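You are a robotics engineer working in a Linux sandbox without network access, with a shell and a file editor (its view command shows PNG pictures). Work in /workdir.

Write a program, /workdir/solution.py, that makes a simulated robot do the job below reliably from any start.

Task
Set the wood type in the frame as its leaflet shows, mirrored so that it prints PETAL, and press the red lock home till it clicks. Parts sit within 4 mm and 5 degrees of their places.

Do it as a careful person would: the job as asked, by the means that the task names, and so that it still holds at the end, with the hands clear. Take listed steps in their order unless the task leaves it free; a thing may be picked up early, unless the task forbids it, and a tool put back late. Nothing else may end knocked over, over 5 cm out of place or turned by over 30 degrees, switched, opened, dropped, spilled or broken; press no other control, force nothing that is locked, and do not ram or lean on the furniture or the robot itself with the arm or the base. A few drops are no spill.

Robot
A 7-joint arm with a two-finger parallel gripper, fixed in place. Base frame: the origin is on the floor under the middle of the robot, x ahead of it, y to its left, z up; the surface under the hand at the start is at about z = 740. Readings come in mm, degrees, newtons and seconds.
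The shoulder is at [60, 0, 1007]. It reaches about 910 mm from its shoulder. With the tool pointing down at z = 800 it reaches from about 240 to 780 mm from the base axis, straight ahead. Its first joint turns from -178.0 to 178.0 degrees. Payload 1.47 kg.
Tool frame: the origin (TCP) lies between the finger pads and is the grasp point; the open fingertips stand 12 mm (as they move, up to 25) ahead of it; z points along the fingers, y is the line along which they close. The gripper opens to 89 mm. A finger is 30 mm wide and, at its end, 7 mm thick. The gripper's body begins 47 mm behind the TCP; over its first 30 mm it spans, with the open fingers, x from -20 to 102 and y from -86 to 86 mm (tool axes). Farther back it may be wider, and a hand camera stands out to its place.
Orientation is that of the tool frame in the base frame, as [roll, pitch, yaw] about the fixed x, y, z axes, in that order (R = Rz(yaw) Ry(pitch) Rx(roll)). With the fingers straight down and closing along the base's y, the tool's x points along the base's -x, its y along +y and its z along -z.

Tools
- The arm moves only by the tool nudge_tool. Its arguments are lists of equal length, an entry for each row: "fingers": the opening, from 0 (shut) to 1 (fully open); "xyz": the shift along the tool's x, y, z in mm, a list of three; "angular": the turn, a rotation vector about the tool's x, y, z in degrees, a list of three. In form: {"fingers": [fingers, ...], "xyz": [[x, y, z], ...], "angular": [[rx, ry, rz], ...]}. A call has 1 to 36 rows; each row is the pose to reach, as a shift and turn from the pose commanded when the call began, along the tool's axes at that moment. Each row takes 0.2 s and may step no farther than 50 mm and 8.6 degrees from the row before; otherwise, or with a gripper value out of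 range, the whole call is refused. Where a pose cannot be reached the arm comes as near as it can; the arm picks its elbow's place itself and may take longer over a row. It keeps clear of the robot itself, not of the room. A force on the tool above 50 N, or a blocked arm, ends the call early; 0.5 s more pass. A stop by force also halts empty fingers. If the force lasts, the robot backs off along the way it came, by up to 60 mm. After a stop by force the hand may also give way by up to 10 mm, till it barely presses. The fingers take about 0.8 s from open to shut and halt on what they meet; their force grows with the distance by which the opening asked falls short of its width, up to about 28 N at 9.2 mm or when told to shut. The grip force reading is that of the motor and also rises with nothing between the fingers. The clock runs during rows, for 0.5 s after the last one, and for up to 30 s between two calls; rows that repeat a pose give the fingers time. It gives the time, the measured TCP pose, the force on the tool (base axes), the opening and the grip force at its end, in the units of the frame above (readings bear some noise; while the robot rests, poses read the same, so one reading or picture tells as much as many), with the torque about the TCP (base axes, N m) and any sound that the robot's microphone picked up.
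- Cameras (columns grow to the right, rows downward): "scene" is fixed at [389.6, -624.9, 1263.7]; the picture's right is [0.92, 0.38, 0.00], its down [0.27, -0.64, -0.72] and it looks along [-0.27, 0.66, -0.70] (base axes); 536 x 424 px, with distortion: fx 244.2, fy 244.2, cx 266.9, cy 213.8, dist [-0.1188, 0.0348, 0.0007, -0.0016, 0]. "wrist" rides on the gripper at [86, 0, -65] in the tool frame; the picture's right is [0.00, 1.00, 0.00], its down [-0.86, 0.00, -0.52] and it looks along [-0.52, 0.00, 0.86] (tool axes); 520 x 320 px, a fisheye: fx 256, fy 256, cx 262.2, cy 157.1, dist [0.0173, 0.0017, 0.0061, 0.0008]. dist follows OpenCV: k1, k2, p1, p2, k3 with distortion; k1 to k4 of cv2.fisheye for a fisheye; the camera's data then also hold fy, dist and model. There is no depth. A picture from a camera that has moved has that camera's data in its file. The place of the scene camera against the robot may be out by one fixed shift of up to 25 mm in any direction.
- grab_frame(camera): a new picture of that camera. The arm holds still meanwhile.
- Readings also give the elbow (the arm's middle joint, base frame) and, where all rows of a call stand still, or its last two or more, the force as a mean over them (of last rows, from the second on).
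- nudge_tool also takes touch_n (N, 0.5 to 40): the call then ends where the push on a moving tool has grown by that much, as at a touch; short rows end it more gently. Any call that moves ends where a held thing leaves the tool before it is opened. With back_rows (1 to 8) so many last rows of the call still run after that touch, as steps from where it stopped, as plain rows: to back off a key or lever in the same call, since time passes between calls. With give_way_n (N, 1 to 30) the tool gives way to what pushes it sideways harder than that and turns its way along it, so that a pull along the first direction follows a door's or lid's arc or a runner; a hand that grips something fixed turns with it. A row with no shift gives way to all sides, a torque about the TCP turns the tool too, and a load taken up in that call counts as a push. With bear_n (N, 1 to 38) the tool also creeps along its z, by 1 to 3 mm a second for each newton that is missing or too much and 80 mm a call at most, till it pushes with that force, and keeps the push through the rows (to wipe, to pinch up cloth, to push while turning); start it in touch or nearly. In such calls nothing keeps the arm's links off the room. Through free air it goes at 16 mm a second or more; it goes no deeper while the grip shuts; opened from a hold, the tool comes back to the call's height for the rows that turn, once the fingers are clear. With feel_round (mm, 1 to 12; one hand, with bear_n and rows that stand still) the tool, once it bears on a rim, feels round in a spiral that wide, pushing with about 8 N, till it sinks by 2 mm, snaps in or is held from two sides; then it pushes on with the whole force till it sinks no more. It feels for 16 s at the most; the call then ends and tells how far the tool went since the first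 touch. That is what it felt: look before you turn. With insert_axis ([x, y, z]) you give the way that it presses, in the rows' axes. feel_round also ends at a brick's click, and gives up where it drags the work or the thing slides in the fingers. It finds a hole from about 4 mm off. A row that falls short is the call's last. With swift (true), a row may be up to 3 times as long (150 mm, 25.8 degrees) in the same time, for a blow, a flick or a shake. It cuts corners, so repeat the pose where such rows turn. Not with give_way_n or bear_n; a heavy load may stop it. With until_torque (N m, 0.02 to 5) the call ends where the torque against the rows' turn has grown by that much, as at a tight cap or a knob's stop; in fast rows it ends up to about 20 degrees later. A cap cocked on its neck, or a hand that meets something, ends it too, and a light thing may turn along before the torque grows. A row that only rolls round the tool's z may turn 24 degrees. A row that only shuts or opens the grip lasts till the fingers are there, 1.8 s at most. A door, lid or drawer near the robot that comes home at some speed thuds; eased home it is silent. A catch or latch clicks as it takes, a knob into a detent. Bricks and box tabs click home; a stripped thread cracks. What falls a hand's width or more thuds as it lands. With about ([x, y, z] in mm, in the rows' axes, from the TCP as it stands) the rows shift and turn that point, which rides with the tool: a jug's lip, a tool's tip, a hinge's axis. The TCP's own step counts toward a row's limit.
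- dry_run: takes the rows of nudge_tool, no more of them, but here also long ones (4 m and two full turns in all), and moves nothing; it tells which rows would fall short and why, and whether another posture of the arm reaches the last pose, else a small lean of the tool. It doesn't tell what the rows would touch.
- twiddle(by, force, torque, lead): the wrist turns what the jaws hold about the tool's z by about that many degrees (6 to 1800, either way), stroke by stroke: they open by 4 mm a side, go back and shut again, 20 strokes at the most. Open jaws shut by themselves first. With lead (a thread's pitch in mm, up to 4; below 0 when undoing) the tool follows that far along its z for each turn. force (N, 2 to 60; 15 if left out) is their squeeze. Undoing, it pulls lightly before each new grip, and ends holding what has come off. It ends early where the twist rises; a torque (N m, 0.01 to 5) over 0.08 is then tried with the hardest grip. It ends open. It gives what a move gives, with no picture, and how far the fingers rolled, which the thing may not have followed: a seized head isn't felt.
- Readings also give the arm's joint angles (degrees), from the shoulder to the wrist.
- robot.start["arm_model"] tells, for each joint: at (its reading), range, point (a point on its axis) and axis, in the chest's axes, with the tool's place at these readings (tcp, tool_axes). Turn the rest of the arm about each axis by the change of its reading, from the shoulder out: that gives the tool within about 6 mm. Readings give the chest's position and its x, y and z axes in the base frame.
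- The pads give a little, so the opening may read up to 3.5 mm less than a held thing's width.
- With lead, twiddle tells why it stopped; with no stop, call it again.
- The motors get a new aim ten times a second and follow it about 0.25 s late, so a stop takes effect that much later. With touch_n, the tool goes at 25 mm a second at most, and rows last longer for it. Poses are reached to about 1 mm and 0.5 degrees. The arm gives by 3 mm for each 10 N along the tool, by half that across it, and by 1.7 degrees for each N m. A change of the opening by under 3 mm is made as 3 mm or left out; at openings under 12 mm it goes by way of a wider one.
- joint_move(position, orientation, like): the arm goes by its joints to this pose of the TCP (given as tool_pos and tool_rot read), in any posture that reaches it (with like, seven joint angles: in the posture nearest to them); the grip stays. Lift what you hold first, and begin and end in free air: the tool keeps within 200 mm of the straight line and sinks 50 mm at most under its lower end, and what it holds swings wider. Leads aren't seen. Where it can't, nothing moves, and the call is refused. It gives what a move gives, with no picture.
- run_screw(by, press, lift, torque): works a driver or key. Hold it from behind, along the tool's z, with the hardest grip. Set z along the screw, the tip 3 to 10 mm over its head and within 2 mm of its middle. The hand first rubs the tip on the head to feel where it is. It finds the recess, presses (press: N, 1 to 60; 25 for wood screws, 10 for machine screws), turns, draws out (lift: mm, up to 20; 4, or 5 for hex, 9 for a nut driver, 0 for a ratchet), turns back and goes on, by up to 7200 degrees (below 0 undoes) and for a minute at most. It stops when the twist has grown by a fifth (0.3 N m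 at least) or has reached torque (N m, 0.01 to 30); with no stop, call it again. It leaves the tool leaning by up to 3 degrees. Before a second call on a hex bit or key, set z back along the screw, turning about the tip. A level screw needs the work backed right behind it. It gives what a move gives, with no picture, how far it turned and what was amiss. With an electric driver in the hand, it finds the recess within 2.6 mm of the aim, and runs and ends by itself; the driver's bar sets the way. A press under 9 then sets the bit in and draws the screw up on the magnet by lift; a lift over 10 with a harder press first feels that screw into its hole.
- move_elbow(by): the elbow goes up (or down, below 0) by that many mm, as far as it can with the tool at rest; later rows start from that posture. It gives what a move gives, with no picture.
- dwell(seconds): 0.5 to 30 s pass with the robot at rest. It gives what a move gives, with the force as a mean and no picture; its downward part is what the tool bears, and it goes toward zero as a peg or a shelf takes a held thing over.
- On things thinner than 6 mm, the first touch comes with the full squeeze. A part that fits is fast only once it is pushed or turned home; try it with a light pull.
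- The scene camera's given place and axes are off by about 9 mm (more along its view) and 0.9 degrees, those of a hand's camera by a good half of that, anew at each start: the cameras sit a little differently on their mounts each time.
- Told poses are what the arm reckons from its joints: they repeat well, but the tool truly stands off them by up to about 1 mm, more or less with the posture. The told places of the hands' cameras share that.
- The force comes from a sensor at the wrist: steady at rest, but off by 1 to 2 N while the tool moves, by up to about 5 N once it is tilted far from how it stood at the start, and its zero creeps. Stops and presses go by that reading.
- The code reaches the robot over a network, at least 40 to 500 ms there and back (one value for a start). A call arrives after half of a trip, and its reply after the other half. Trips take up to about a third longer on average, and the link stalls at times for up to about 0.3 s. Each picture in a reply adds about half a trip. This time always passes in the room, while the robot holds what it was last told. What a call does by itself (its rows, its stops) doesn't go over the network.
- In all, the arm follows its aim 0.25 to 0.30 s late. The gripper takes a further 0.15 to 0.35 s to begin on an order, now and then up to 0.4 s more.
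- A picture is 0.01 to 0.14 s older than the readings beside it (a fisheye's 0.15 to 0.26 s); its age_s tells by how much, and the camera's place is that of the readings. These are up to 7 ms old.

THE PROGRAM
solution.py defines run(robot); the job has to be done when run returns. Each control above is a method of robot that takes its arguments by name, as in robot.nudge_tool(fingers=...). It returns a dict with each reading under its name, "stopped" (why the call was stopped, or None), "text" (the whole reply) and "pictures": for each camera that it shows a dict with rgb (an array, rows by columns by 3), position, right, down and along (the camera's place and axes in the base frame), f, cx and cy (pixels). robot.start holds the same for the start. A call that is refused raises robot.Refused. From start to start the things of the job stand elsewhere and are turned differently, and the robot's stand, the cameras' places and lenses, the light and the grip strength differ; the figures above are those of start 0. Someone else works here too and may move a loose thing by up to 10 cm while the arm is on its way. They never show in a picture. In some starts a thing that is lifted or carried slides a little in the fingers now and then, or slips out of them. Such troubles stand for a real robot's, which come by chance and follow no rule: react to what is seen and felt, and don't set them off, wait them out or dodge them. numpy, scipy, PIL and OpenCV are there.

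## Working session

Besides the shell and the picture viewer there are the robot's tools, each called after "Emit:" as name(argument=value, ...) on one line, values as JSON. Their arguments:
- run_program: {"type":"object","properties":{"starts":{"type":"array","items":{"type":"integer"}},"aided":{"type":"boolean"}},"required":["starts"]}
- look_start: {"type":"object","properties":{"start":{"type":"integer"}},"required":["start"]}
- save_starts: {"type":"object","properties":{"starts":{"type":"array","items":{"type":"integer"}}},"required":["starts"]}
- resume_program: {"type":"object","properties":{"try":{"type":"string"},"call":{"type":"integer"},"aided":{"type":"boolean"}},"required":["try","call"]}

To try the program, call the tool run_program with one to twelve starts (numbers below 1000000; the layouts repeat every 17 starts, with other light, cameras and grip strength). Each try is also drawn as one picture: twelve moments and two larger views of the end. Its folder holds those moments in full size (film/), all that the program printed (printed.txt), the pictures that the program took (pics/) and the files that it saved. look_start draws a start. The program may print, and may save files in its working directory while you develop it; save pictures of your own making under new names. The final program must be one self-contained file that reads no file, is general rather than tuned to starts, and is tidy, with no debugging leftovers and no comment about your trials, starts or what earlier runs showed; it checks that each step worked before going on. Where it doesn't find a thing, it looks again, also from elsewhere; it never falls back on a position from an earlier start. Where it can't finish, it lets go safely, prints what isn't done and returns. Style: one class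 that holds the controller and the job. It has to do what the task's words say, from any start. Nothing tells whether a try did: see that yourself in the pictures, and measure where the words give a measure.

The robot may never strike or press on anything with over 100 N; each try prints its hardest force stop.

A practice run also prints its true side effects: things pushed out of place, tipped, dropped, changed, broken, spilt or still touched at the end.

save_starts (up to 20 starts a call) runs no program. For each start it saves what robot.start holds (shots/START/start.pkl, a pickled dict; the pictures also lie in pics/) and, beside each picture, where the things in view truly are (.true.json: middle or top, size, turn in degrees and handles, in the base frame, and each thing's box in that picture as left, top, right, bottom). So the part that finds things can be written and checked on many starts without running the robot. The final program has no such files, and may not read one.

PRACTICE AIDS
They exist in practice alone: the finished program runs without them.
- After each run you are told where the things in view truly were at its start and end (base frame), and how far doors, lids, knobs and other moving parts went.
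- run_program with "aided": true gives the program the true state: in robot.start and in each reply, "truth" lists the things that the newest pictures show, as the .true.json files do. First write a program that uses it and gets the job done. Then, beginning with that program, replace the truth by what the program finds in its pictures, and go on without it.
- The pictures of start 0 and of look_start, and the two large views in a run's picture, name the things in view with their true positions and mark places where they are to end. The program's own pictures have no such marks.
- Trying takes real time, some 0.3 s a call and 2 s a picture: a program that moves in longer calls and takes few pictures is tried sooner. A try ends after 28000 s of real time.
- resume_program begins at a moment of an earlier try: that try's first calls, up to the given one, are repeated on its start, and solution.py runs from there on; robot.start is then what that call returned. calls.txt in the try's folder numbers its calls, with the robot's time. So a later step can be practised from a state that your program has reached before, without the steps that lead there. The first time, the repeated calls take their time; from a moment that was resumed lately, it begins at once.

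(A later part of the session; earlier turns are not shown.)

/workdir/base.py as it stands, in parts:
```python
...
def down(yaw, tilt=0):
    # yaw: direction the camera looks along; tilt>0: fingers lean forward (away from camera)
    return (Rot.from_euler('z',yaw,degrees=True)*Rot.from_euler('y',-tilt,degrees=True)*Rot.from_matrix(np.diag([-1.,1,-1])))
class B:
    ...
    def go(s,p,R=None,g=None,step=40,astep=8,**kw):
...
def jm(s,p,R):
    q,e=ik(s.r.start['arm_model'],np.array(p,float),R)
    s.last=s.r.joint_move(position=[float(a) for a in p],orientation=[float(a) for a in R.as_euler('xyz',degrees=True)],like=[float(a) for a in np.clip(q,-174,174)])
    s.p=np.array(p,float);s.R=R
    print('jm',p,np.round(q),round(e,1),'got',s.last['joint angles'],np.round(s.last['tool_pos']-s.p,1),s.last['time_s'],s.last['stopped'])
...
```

Emit:
run_program(starts=[14])

```text
start 14: the program ran to its end; ended at 244 s after 212 calls; force stops 0; side effects: none; picture: runs/005_start14/film.png
truly, at the start (base frame, mm): type frame middle [600.0, 17.0, 749.0], turned -95.0 degrees; fern ornament block middle [520.0, -245.0, 758.0], turned -90.0 degrees; letter l block middle [405.0, 417.0, 752.0], turned 153.0 degrees; letter a block middle [631.0, 334.0, 758.0], turned -40.0 degrees; letter t block middle [508.0, 104.0, 752.0], turned -110.0 degrees; letter e block middle [746.0, -290.0, 752.0], turned 18.0 degrees; letter p block middle [520.0, 275.0, 758.0], turned -90.0 degrees; tulip ornament block middle [599.0, 270.0, 758.0], turned 134.0 degrees; spacing bar middle [610.0, -245.0, 754.0], turned -90.0 degrees; red spring lock middle [309.0, -287.0, 749.0], turned -122.0 degrees; type lock board middle [565.0, -245.0, 744.0], turned -90.0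 degrees; type setting leaflet middle [794.0, 69.0, 873.0], turned -91.0 degrees; type block board middle [565.0, 275.0, 744.0], turned -90.0 degrees
truly, at the end (base frame, mm): type frame middle [599.0, 17.0, 749.0], turned -95.0 degrees; fern ornament block middle [520.0, -245.0, 758.0], turned -90.0 degrees; letter t block middle [508.0, 104.0, 752.0], turned -110.0 degrees; letter e block middle [746.0, -290.0, 752.0], turned 18.0 degrees; spacing bar middle [610.0, -245.0, 754.0], turned -90.0 degrees; red spring lock middle [309.0, -287.0, 749.0], turned -122.0 degrees; type lock board middle [565.0, -245.0, 744.0], turned -90.0 degrees; green t-shirt middle [576.0, -562.0, 772.0], its own corners (two of the hem, then the upper outer ends) [[581.0, -641.0, 741.0], [572.0, -569.0, 741.0], [674.0, -512.0, 741.0], [499.0, -617.0, 741.0]], the middle of its top edge [598.0, -478.0, 745.0], 20% lying open; type setting leaflet middle [794.0, 69.0, 873.0], turned -91.0 degrees
[-0.6 -0.5 -1. ] F [-0.5, 0.0, 0.2] w 88.8 None t 174.1
jm [558.09397525 270.         860.        ] [ 29.  15.   0. 126. -65.  18.  88.] 0.0 got [28.3, 15.1, 0.3, 125.6, -64.7, 17.7, 87.5] [ 0.7 -0.4  0.3] 176.7 None
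go [558.1 270.  800. ] err [0.6 0.2 0.6] F [0.1, 0.4, 0.6] w 88.8 None t 177.7
go [580. 303. 800.] err [ 0.  -0.2  0.2] F [-0.5, 0.2, 0.2] w 88.8 None t 181.0
go [574.5 240.8 800. ] err [-0.6  1.1 -0.2] F [-0.5, 0.0, -0.1] w 88.8 None t 185.6
go [574.5 240.8 860. ] err [-0.4  0.2 -0.7] F [0.3, 0.2, -0.2] w 88.8 None t 187.7
jm [590.09397525 334.         860.        ] [ 34.  24.   0. 112. -56.  23.  83.] 0.0 got [34.3, 24.3, -0.2, 112.3, -56.0, 22.6, 82.7] [0.2 0.3 0.3] 190.4 None
go [590.1 334.  800. ] err [ 0.6  0.4 -0.1] F [0.3, 0.2, 0.6] w 88.8 None t 191.4
go [612. 367. 800.] err [0.9 0.6 0.1] F [0.2, 0.2, -0.1] w 88.8 None t 194.7
go [606.5 304.8 800. ] err [ 0.4 -0.2 -0.4] F [0.0, -0.2, 0.6] w 88.8 None t 199.4
go [606.5 304.8 860. ] err [ 0.1  0.2 -0.3] F [0.0, -0.1, 0.5] w 88.8 None t 201.7
jm [364.09397525 417.         860.        ] [ 62.  11.   0. 128. -57.  37. 108.] 0.0 got [61.7, 11.0, 0.5, 128.3, -57.0, 37.4, 108.2] [-0.2 -0.4 -0.7] 204.6 None
go [364.1 417.  800. ] err [ 0.5 -0.2  0.5] F [0.5, -0.3, 0.1] w 88.8 None t 205.6
go [386. 450. 800.] err [0.4 0.2 0.1] F [-0.3, 0.5, -0.1] w 88.8 None t 209.0
go [380.5 387.8 800. ] err [-1.1  0.3 -0.3] F [0.1, 0.1, 0.3] w 88.8 None t 213.6
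go [380.5 387.8 860. ] err [0.4 0.1 0. ] F [-0.1, -0.4, 0.3] w 88.8 None t 215.9
jm [467.09397525 104.         860.        ] [  6.  -7.   0. 152. -92.   3.  96.] 0.0 got [4.3, -7.1, 1.4, 152.3, -92.7, 3.0, 97.4] [ 0.3 -0.6  0. ] 218.3 None
go [467.1 104.  800. ] err [-0.2  0.1 -0.3] F [0.1, 0.1, 0.4] w 88.8 None t 219.4
go [489. 137. 800.] err [-0.5  0.5 -0.6] F [-0.3, 0.0, -0.1] w 88.8 None t 222.9
go [483.5  74.8 800. ] err [0.1 0.1 0.3] F [0.2, -0.4, 0.6] w 88.8 None t 227.4
go [483.5  74.8 860. ] err [-0.4 -0.   0.2] F [0.5, 0.0, 0.0] w 88.8 None t 229.6
jm [ 705.09397525 -290.          860.        ] [-25.  37.   0.  95.  42.  21. -62.] 0.0 got [-25.9, 36.5, 0.8, 95.1, 41.3, 21.2, -60.9] [0.1 0.  0.6] 232.2 None
go [ 705.1 -290.   800. ] err [ 0.2 -0.6  0.1] F [-0.3, -0.1, 0.3] w 88.8 None t 233.3
go [ 727. -257.  800.] err [-0.1  0.5  0. ] F [-0.2, 1.0, -0.2] w 88.8 None t 236.7
go [ 721.5 -319.2  800. ] err [ 0.3 -0.2  0.8] F [0.7, -0.3, 0.3] w 88.8 None t 241.2
go [ 721.5 -319.2  860. ] err [-0.   0.5  0.1] F [0.2, 0.1, 0.5] w 88.8 None t 243.5
```

```bash
cd /workdir/runs/005_start14; grep -n -B32 -A24 PUSH printed.txt | cut -d- -f2- | sed 's/ w .*//' | paste - - | cut -c1-170; python3 - <<'E'
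import pickle,cv2,numpy as np,glob
f=lambda n: pickle.load(open(n+'.pkl','rb'))['pictures']['wrist']['rgb'][:,:,::-1]
c=lambda n,y=100: cv2.resize(f(n)[y:y+130,197:327],None,fx=2,fy=2,interpolation=cv2.INTER_CUBIC)
im=np.vstack([np.hstack([c('k%d'%i,90) for i in range(6)]),np.hstack([c('b%d_0'%i) for i in (0,2,3,4,5,7)]),np.hstack([c('b%d_1'%i) for i in (0,2,3,1,6,7)])])
cv2.imwrite('/workdir/pics/v.png',im)
E
```

```text
[-61.9, 57.1, 64.8, 112.2, -30.0, 42.6, -72.4]	go [600.  17. 830.] err [-0.3 -0.2  0.7] F [-0.1, 0.4, 0.2]
go [600.3  17.  830. ] err [-0.7  0.2  0.4] F [-0.3, 0.0, -0.4]	[179.9, -0.2, 85.0] [600.2, 16.9, 830.4]
go [600.6  17.  830. ] err [-0.4 -0.1  0.4] F [-0.2, 0.1, 0.0]	[179.9, -0.2, 85.0] [600.2, 16.8, 830.4]
go [600.9  17.  830. ] err [-0.7 -0.1  0.4] F [-0.3, 0.0, -0.1]	[179.9, -0.2, 85.0] [600.2, 16.8, 830.4]
go [600.6  17.  830. ] err [-0.4 -0.1  0.4] F [-0.3, 0.3, -0.1]	[179.9, -0.2, 85.0] [600.2, 16.9, 830.4]
go [600.3  17.  830. ] err [-0.1 -0.2  0.4] F [-0.2, 0.3, -0.2]	[179.9, -0.2, 85.0] [600.2, 16.9, 830.4]
go [600.  17. 830.] err [ 0.2 -0.1  0.4] F [0.0, 0.2, -0.2]	[179.9, -0.2, 85.0] [599.5, 16.9, 830.3]
go [600.   17.3 830. ] err [-0.5 -0.4  0.3] F [-0.3, 0.0, -0.1]	[179.9, -0.2, 85.0] [599.5, 16.9, 830.3]
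go [600.   17.6 830. ] err [-0.5 -0.7  0.3] F [-0.2, 0.2, 0.1]	[179.9, -0.2, 85.0] [599.5, 16.9, 830.3]
go [600.   17.3 830. ] err [-0.5 -0.4  0.3] F [0.0, 0.0, 0.0]	[179.9, -0.2, 85.0] [599.5, 16.9, 830.3]
go [600.  17. 830.] err [-0.5 -0.1  0.3] F [-0.5, 0.4, -0.1]	[179.9, -0.2, 85.0] [599.5, 16.9, 830.4]
go [600.  17. 830.] err [-0.5 -0.1  0.3] F [-0.4, 0.0, -0.1]	[179.9, -0.2, 85.0] [599.5, 16.9, 830.3]
go [600.  17. 825.] err [-0.4  0.3  0.1] F [0.0, 0.2, 0.3]	[179.9, -0.2, 85.0] [599.7, 17.1, 825.4]
go [600.  17. 820.] err [-0.2  0.1  0.1] F [-0.3, 0.0, 0.1]	[179.9, -0.2, 85.0] [599.8, 17.1, 820.2]
go [600.  17. 815.] err [-0.3 -0.2 -0.1] F [-0.1, 0.0, 0.3]	[179.9, -0.2, 85.0] [599.7, 16.9, 815.1]
go [600.  17. 777.] err [-0.7  0.  -0.1] F [-0.5, -0.1, 0.2]	go [600.  17. 777.] err [-0.8 -0.4  0.2] F [-0.1, -0.1, 0.2]
70:PUSH	go [586.1  18.2 777. ] err [-0.3 -0.   0. ] F [-0.4, 0.1, 0.1]
[-0.1, 0.0, 0.2]	go [585.1  18.3 777. ] err [-0.2  0.2  0. ] F [0.3, -0.3, 0.3]
[-0.1, 0.0, 0.3]	go [584.1  18.4 777. ] err [-0.1  0.6  0.1] F [0.2, 0.2, -0.1]
[0.1, 0.2, 0.1]	go [583.1  18.5 777. ] err [-0.3 -0.2  0. ] F [-0.1, 0.1, -0.1]
[-0.1, 0.3, 0.0]	go [582.1  18.6 777. ] err [-0.2  0.   0. ] F [0.5, 0.0, -0.2]
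[0.6, 0.0, 0.2]	go [581.1  18.7 777. ] err [0.8 0.  0. ] F [2.5, -0.5, -0.6]
[2.7, -0.5, -0.7]	go [580.1  18.7 777. ] err [ 1.7 -0.1  0. ] F [6.0, 0.6, -2.0]
[6.2, 0.8, -2.2]	go [579.1  18.8 777. ] err [ 1.9 -0.3  0.3] F [7.4, 0.4, -2.5]
[7.1, 0.7, -2.2]	go [578.1  18.9 777. ] err [ 2.5 -0.7  0.6] F [6.7, 0.5, -1.7]
[7.1, 0.4, -2.0]	go [577.1  19.  777. ] err [ 3.  -0.8  1. ] F [7.8, -0.2, -0.6]
[7.6, 0.0, -0.6]	go [600.  17. 777.] err [-0.4  0.1 -0.8] F [-0.1, -0.1, 0.1]
go [600.  17. 850.] err [-0.8 -0.6  0.2] F [-0.2, -0.5, -0.4]	jm [400, -200, 900] [-30.  -9.   0. 139.  -0.  51. -50.] 0.0 got [-31.3, -9.3, 0.8, 138.9, 0.3, 50.3, -50.8]
jm [309, -287, 860] [-49.  -8.   0. 145.  -0.  43. 131.] 0.0 got [-51.7, -7.6, 2.6, 144.6, 0.5, 42.9, 130.6] [-0.4  0.2 -0.3] 102.2 None	
```

View /workdir/pics/v.png

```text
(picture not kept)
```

```bash
cd /workdir
cat > vis0.py <<'E'
import numpy as np, cv2, pickle, json
from scipy.spatial.transform import Rotation as Rot
from scipy.ndimage import map_coordinates
def pose(t=(0,0,0),r=(0,0,0)):
    T=np.eye(4);T[:3,:3]=cv2.Rodrigues(np.radians(np.array(r,float)))[0];T[:3,3]=t;return T
def ap(T,P): return P@T[:3,:3].T+T[:3,3]
def view(d):
    p=d['pictures']['wrist'];T=np.eye(4);T[:3,:3]=Rot.from_matrix(np.c_[p['right'],p['down'],p['along']]).as_matrix();T[:3,3]=p['position']
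    return dict(T=T,k=(p['f'],p['fy'],p['cx'],p['cy'],*p['dist']),rgb=p['rgb'],img=p['rgb'].astype(np.float32),w=d.get('gripper_width',89),d=d)
def proj(v,P,C=np.eye(4),dk=(0,0,0)):
    T=v['T']@C;Q=(P-T[:3,3])@T[:3,:3];fx,fy,cx,cy,k1,k2,k3,k4=v['k']
    r=np.hypot(Q[...,0],Q[...,1])+1e-9;t=np.arctan2(r,Q[...,2]);s=t*t
    g=t*(1+s*(k1+s*(k2+s*(k3+s*k4))))/r
    return np.stack([(fx+dk[0])*g*Q[...,0]+cx+dk[1],(fy+dk[0])*g*Q[...,1]+cy+dk[2]],-1)
def ortho(v,T,xs,ys,C=np.eye(4)):
    X,Y=np.meshgrid(xs,ys);uv=proj(v,ap(T,np.stack([X,Y,0*X],-1)),C).astype(np.float32)
    return cv2.remap(v['img'],uv[...,0],uv[...,1],cv2.INTER_CUBIC)
def load(run,n): return view(pickle.load(open(f'{run}/{n}.pkl','rb')))
E
cat > t1.py <<'E'
from vis0 import *
V=[load('runs/005_start14','c%d'%i) for i in range(13)]
ims=[]
for i in (2,4,5,11):
    ims.append(ortho(V[i],pose([600,17,758],[0,0,-95]),np.arange(-125,125,1/3),np.arange(55,-55,-1/3)))
cv2.imwrite('pics/v.png',np.clip(np.vstack([np.hstack(ims[:2]),np.hstack(ims[2:])])[:,:,::-1]*1.4,0,255))
E
python3 t1.py
```

```text
[ WARN:0@0.350] global loadsave.cpp:1063 imwrite_ Unsupported depth image for selected encoder is fallbacked to CV_8U.
```

View /workdir/pics/v.png

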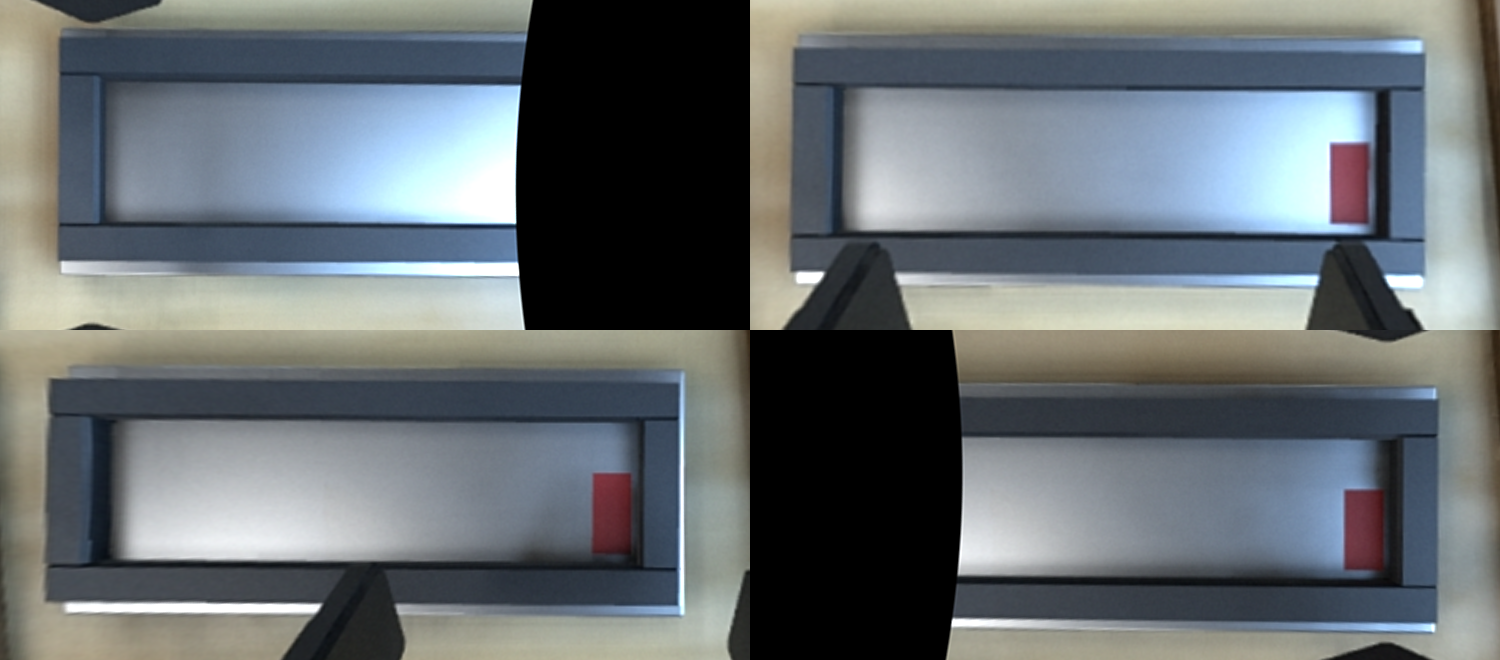

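```bash
cd /workdir; cat >> vis0.py <<'E'
def inv(T): return np.linalg.inv(T)
def tool_T(d):
    T=np.eye(4);T[:3,:3]=Rot.from_euler('xyz',d['tool_rot'],degrees=True).as_matrix();T[:3,3]=d['tool_pos'];return T
def tip(w): return np.interp(w,[0,12.8,22,34,44,52.8,70.8,88.8],[24.3,25.2,25.2,24.7,23.6,22.3,18.3,12.4])
def fingers(T,w,m=1.5):
    t=tip(w);out=[]
    for s in(-1,1):
        out.append((T@pose([0,s*(w/2+3.5),t-25]),np.array([15,3.5,25])+m))
        out.append((T@pose([0,s*(w/2+8),t-45]),np.array([15,8,28])+m))
        out.append((T@pose([0,s*(w/2+15),t-70]),np.array([20,25,30])+m))
    return out
def hidden(o,P,boxes):
    h=np.zeros(len(P),bool)
    for T,half in boxes:
        a=(P-T[:3,3])@T[:3,:3];d=(o-T[:3,3])@T[:3,:3]-a;d[np.abs(d)<1e-9]=1e-9
        t1=(-half-a)/d;t2=(half-a)/d
        lo=np.minimum(t1,t2).max(1);hi=np.maximum(t1,t2).min(1)
        h|=(hi>np.maximum(lo,0))&(lo<1)
    return h
def search(v,uv,n,R):
    s=np.arange(-R-1,R+1.01,.5);t=np.c_[-n[:,1],n[:,0]]
    pr=0
    for k in(-1,0,1):
        q=(uv+k*t)[:,None]+s[None,:,None]*n[:,None];q=q.astype(np.float32)
        pr=pr+cv2.remap(v['img'],q[...,0],q[...,1],cv2.INTER_CUBIC)/3
    g=np.linalg.norm(pr[:,2:]-pr[:,:-2],axis=2);s=s[1:-1]
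    pk=(g[:,1:-1]>=g[:,2:])&(g[:,1:-1]>g[:,:-2])
    sc=np.where(pk,np.minimum(g[:,1:-1],30)*np.exp(-.5*(s[1:-1]/R)**2*2),0);i=sc.argmax(1)+1;a=np.arange(len(i))
    y0,y1,y2=g[a,i-1],g[a,i],g[a,i+1]
    return s[i]+.25*(y0-y2)/np.minimum(y0-2*y1+y2,-1e-6),np.where(sc.max(1)>0,y1,0)
E
cat > t2.py <<'E'
from vis0 import *
import sys
np.set_printoptions(precision=2,suppress=True,linewidth=150)
V=[load('runs/005_start14','c%d'%i) for i in range(13)]
names='px py ox oy ix iy bx by zt rx0 rx1 ry0 ry1'.split()
d0=np.array([111.5,45,107.5,38,94.5,25,94.5,25,18,77,91,-21,7.])
def model(d):
    px,py,ox,oy,ix,iy,bx,by,zt,r0,r1,s0,s1=d;S=[]
    def rect(x0,x1,y0,y1,z,tag):
        c=np.array([[x0,y0,z],[x1,y0,z],[x1,y1,z],[x0,y1,z]])
        for i in range(4):
            n=[40,12,40,12][i] if x1-x0>50 else [5,10,5,10][i]
            u=((np.arange(n)+1)/(n+1))[:,None];e=c[(i+1)%4]-c[i]
            S.append(np.c_[c[i]+u*e,np.tile(e/np.linalg.norm(e),(n,1)),np.full(n,tag*4+i)])
    rect(-px,px,-py,py,10,0);rect(-ox,ox,-oy,oy,zt,1);rect(-ix,ix,-iy,iy,zt,2);rect(-bx,bx,-by,by,10,3);rect(r0,r1,s0,s1,10.2,4);rect(-ox,ox,-oy,oy,10,5)
    B=[(pose([0,s*(iy+oy)/2,14]),np.array([ox,(oy-iy)/2,4])-.3) for s in(-1,1)]+[(pose([s*(ix+ox)/2,0,14]),np.array([(ox-ix)/2,oy,4])-.3) for s in(-1,1)]
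    return np.vstack(S),B
x=np.r_[np.zeros(6),600,17,740,-95,d0,0,0,0,np.zeros(6*13)]
sig=np.r_[[5]*3,[.6]*3,5,5,5,3,[3]*13,[float(sys.argv[1])]*3,np.tile([.3]*3+[.05]*3,13)];x0=x.copy()
def parts(x,i): return pose(x[:3],x[3:6])@pose(x[26+6*i:29+6*i],x[29+6*i:32+6*i]),pose(x[6:9],[0,0,x[9]]),x[23:26]
for it,R in enumerate([12,12,10,8,6,5,4,3,3,2,2,2,2,2]):
    H=np.diag(1/sig**2);g=(x0-x)/sig**2;allr=[]
    if it<5: H[10:,10:]+=np.eye(len(x)-10)*1e6
    S,B=model(x[10:23])
    for i,v in enumerate(V):
        C,T,dk=parts(x,i);P=ap(T,S[:,:3]);uv=proj(v,P,C,dk);t=proj(v,ap(T,S[:,:3]+.1*S[:,3:6]),C,dk)-uv;t/=np.linalg.norm(t,axis=1)[:,None];n=np.c_[-t[:,1],t[:,0]]
        ok=~hidden((v['T']@C)[:3,3],P,[(T@a,b) for a,b in B]+fingers(tool_T(v['d']),89,3))&(uv>5).all(1)&(uv<[515,315]).all(1)
        off,st=search(v,uv,n,R);ok&=st>6
        J=np.zeros((len(S),len(x)))
        for j in list(range(26))+list(range(26+6*i,32+6*i)):
            y=x.copy();y[j]+=.01;C2,T2,dk2=parts(y,i);J[:,j]=((proj(v,ap(T2,model(y[10:23])[0][:,:3]),C2,dk2)-uv)*n).sum(1)/.01
        w=ok/(1+(off/(R*.2))**2)/.5**2
        H+=J.T@(J*w[:,None]);g+=J.T@(w*off);allr.append(np.c_[S[ok,6],off[ok]])
        v['uv']=uv[ok];v['off']=off[ok]
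    x=x+np.linalg.solve(H,g)
allr=np.vstack(allr)
print('cam',x[:6],'frame',x[6:10],'dk',x[23:26]);print(dict(zip(names,np.round(x[10:23],2).tolist())));print(x[26:].reshape(-1,6).std(0))
for t in range(6): m=allr[:,0]//4==t;print(t,m.sum(),np.median(np.abs(allr[m,1])).round(2),(np.abs(allr[m,1])<.6).mean().round(2))
np.save('C14.npy',pose(x[:3],x[3:6]))
ims=[np.clip(ortho(V[i],pose([x[6],x[7],x[8]+18],[0,0,x[9]]),np.arange(60,120,1/6),np.arange(50,-50,-1/6),parts(x,i)[0])*1.6,0,255) for i in (1,4,5,11)]
cv2.imwrite('pics/v.png',np.hstack(ims)[:,:,::-1].astype(np.uint8))
E
python3 t2.py 0.001; python3 t2.py 3
```

```text
cam [ 4.29  2.11 -2.67  0.36  0.21  0.07] frame [599.95  16.89 739.66 -95.45] dk [-0. -0. -0.]
{'px': 110.18, 'py': 44.39, 'ox': 107.9, 'oy': 38.02, 'ix': 94.63, 'iy': 26.13, 'bx': 94.97, 'by': 25.15, 'zt': 18.21, 'rx0': 77.29, 'rx1': 91.21, 'ry0': -21.96, 'ry1': 6.96}
[0.11 0.08 0.19 0.01 0.02 0.02]
0 916 0.46 0.64
1 1052 0.14 0.9
2 1093 0.15 0.9
3 1076 0.19 0.9
4 314 0.13 0.99
5 75 0.18 0.83
cam [ 4.15  2.19 -1.88  0.46  0.2   0.06] frame [599.95  16.91 739.79 -95.43] dk [-1.21 -0.28 -0.31]
{'px': 110.19, 'py': 44.34, 'ox': 107.88, 'oy': 37.97, 'ix': 94.64, 'iy': 26.1, 'bx': 94.96, 'by': 25.12, 'zt': 18.21, 'rx0': 77.32, 'rx1': 91.23, 'ry0': -21.95, 'ry1': 6.94}
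[0.11 0.08 0.19 0.01 0.01 0.02]
0 916 0.47 0.64
1 1053 0.14 0.92
2 1092 0.15 0.9
3 1078 0.19 0.9
4 315 0.13 0.98
5 75 0.19 0.84
```

View /workdir/pics/v.png

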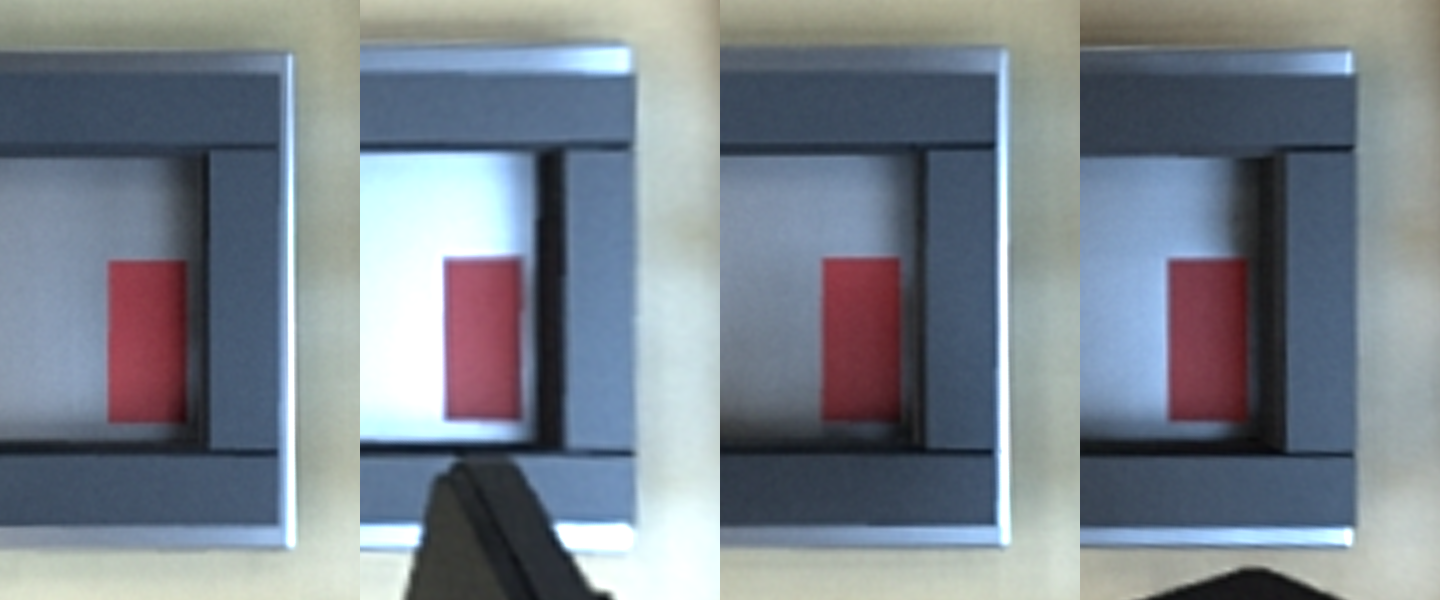

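```bash
cd /workdir
cat > t3.py <<'E'
from vis0 import *
from scipy.optimize import least_squares
np.set_printoptions(precision=2,suppress=True,linewidth=150)
C=np.load('C14.npy');run='runs/005_start14'
def boxpts(h,sp=1.5):
    S=[]
    for a in range(3):
        b,c=[k for k in range(3) if k!=a];n=int(2*h[a]/sp) if False else 10
        for sb in(-1,1):
            for sc in(-1,1):
                P=np.zeros((n,12));P[:,a]=np.linspace(-.8,.8,n)*h[a];P[:,b]=sb*h[b];P[:,c]=sc*h[c];P[:,3+a]=1;P[:,6+b]=sb;P[:,9+c]=sc;S.append(P)
    return np.vstack(S)
def fit(V,p,z0,yaw,size):
    x=np.r_[p,z0,yaw,size].astype(float);x0=x.copy();sig=np.array([3,3,.2,3,1,1,1])
    f=lambda x:(pose([x[0],x[1],x[2]+x[6]/2],[0,0,x[3]]),boxpts(x[4:]/2))
    for R in (5,4,3,2,2,2):
        H=np.diag(1/sig**2);g=(x0-x)/sig**2;rs=[]
        for v in V:
            T,S=f(x);P=ap(T,S[:,:3]);uv=proj(v,P,C);t=proj(v,ap(T,S[:,:3]+.1*S[:,3:6]),C)-uv;t/=np.linalg.norm(t,axis=1)[:,None];n=np.c_[-t[:,1],t[:,0]]
            e=(v['T']@C)[:3,3]-P;e/=np.linalg.norm(e,axis=1)[:,None];a=(S[:,6:9]@T[:3,:3].T*e).sum(1);b=(S[:,9:]@T[:3,:3].T*e).sum(1)
            ok=(np.maximum(a,b)>.2)&(uv>5).all(1)&(uv<[515,315]).all(1)
            off,st=search(v,uv,n,R);ok&=st>5;J=np.zeros((len(S),7))
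            for j in range(7):
                y=x.copy();y[j]+=.01;T2,S2=f(y);J[:,j]=((proj(v,ap(T2,S2[:,:3]),C)-uv)*n).sum(1)/.01
            w=ok/(1+(off/(R*.2))**2)/.5**2;H+=J.T@(J*w[:,None]);g+=J.T@(w*off);rs+=list(off[ok])
        x=x+np.linalg.solve(H,g)
    print(x,np.median(np.abs(rs)).round(2));return x
ims=[];G={}
for k,(n,p,z,a,w) in enumerate((('fern',[520,-245],746,-90,30),('bar',[610,-245],746,-90,188),('P',[520,275],746,-90,22),('tulip',[599,270],746,134,26),('A',[631,334],746,-40,27),('L',[405,417],740,153,19),('T',[508,104],740,-110,24),('E',[746,-290],740,18,20))):
    V=[load(run,'b%d_%d'%(k,j)) for j in range(3)]
    if n=='T': V+=[load(run,'c%d'%i) for i in(2,3,7,8,10,12)]
    print(n,end=' ');x=fit(V,p,z-.3,a,[w,34,23] if n!='bar' else [188,14,16])
    if n=='bar': continue
    xs=np.arange(-17,17.01,.125);ys=np.arange(19,-19.01,-.125)
    O=[ortho(v,pose([x[0],x[1],x[2]+x[6]],[0,0,x[3]]),xs,ys,C) for v in V[:3]]
    O=[o/np.percentile(o[40:-40,70:-70].mean(2),90)*150 for o in O];G[n]=O;ims.append(np.mean(O,0))
V=[load(run,'k%d'%j) for j in range(6)];print('lock');x=fit(V,[309,-287],739.7,-122,[22,34,18])
T=pose([x[0],x[1],x[2]+9],[0,0,x[3]])
for s in (1,-1):
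    F=T@pose([s*11,0,0],[0,s*90,0])
    v=max(V,key=lambda v:ap(inv(F),v['T'][:3,3])[2]);ims.append(ortho(v,F,xs,ys,C)*2)
v=load('runs/004_start14','c7');ims.append(cv2.resize(v['img'][:76,185:253],(273,305),interpolation=cv2.INTER_CUBIC)*1.4)
pickle.dump(G,open('G.pkl','wb'))
cv2.imwrite('pics/v.png',np.clip(np.vstack([np.hstack(ims[:5]),np.hstack(ims[5:])])[:,:,::-1],0,255).astype(np.uint8))
E
python3 t3.py
```

```text
fern [ 519.58 -244.3   745.69  -90.34   30.08   33.91   22.64] 0.19
bar [ 609.71 -244.09  745.67  -89.99  187.15   13.63   15.14] 0.19
P [519.49 275.7  745.71 -89.9   22.03  33.69  23.32] 0.23
tulip [598.51 270.66 745.7  133.88  25.38  33.89  22.89] 0.21
A [630.5  334.71 745.66 -40.48  27.04  34.13  21.98] 0.11
L [405.09 417.19 739.73 152.81  18.76  33.01  23.87] 0.32
T [ 507.92  104.95  739.65 -109.3    23.76   33.77   22.9 ] 0.27
E [ 745.74 -289.71  739.67   18.13   20.14   34.19   22.2 ] 0.38
lock
[ 308.5  -286.77  739.52 -122.04   21.59   33.67   17.36] 0.29
```

View /workdir/pics/v.png

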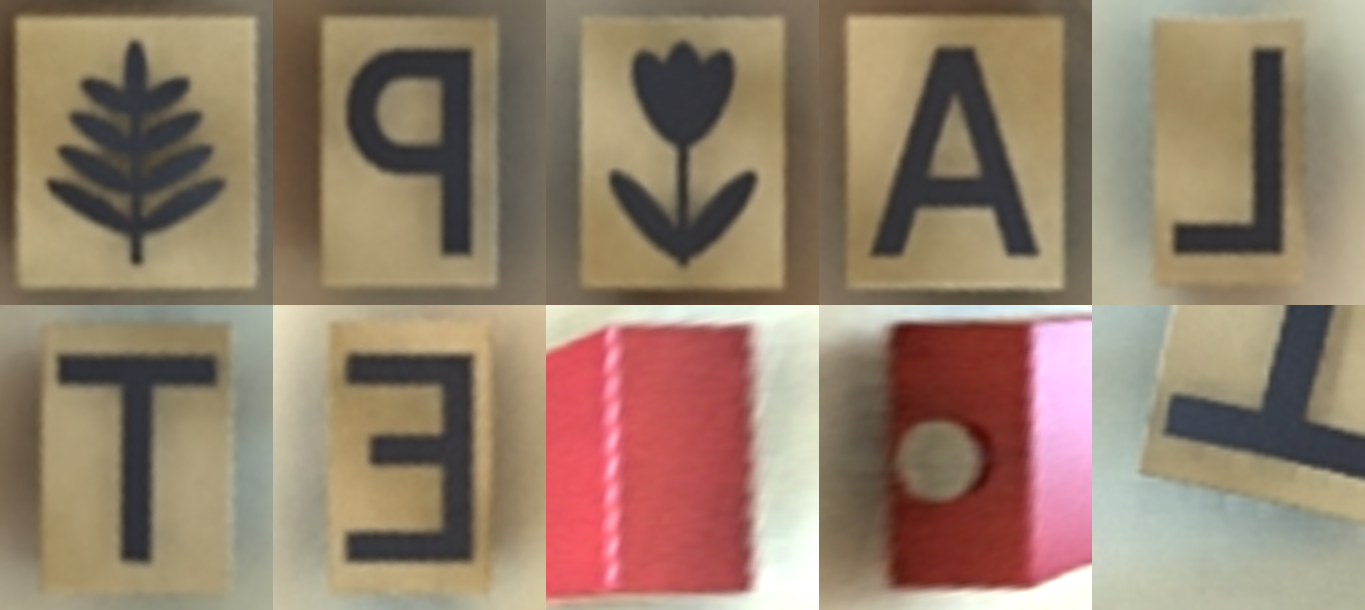

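```bash
cd /workdir
cat base.py > solution.py; cat >> solution.py <<'E'
def run(robot):
    b=B(robot); V=[]
    def at(r,a,z=915): return [60+r*np.cos(np.radians(a)),r*np.sin(np.radians(a)),z]
    b.jm(at(380,-50,980),down(-50+270))
    for r,beta,az in ((380,270,(-72,-46,-20,6,32)),(610,90,(48,31,14,-3,-20,-37))):
        for a in az:
            if a==48: b.jm(at(r,a),down(a+beta))
            else: b.go(at(r,a),down(a+beta))
            d=robot.grab_frame(camera='wrist'); d.update({k:b.last[k] for k in('tool_pos','tool_rot','gripper_width','joint angles')}); V.append(d)
    pickle.dump(V,open('survey.pkl','wb'))
E
```

```text
(no output)
```

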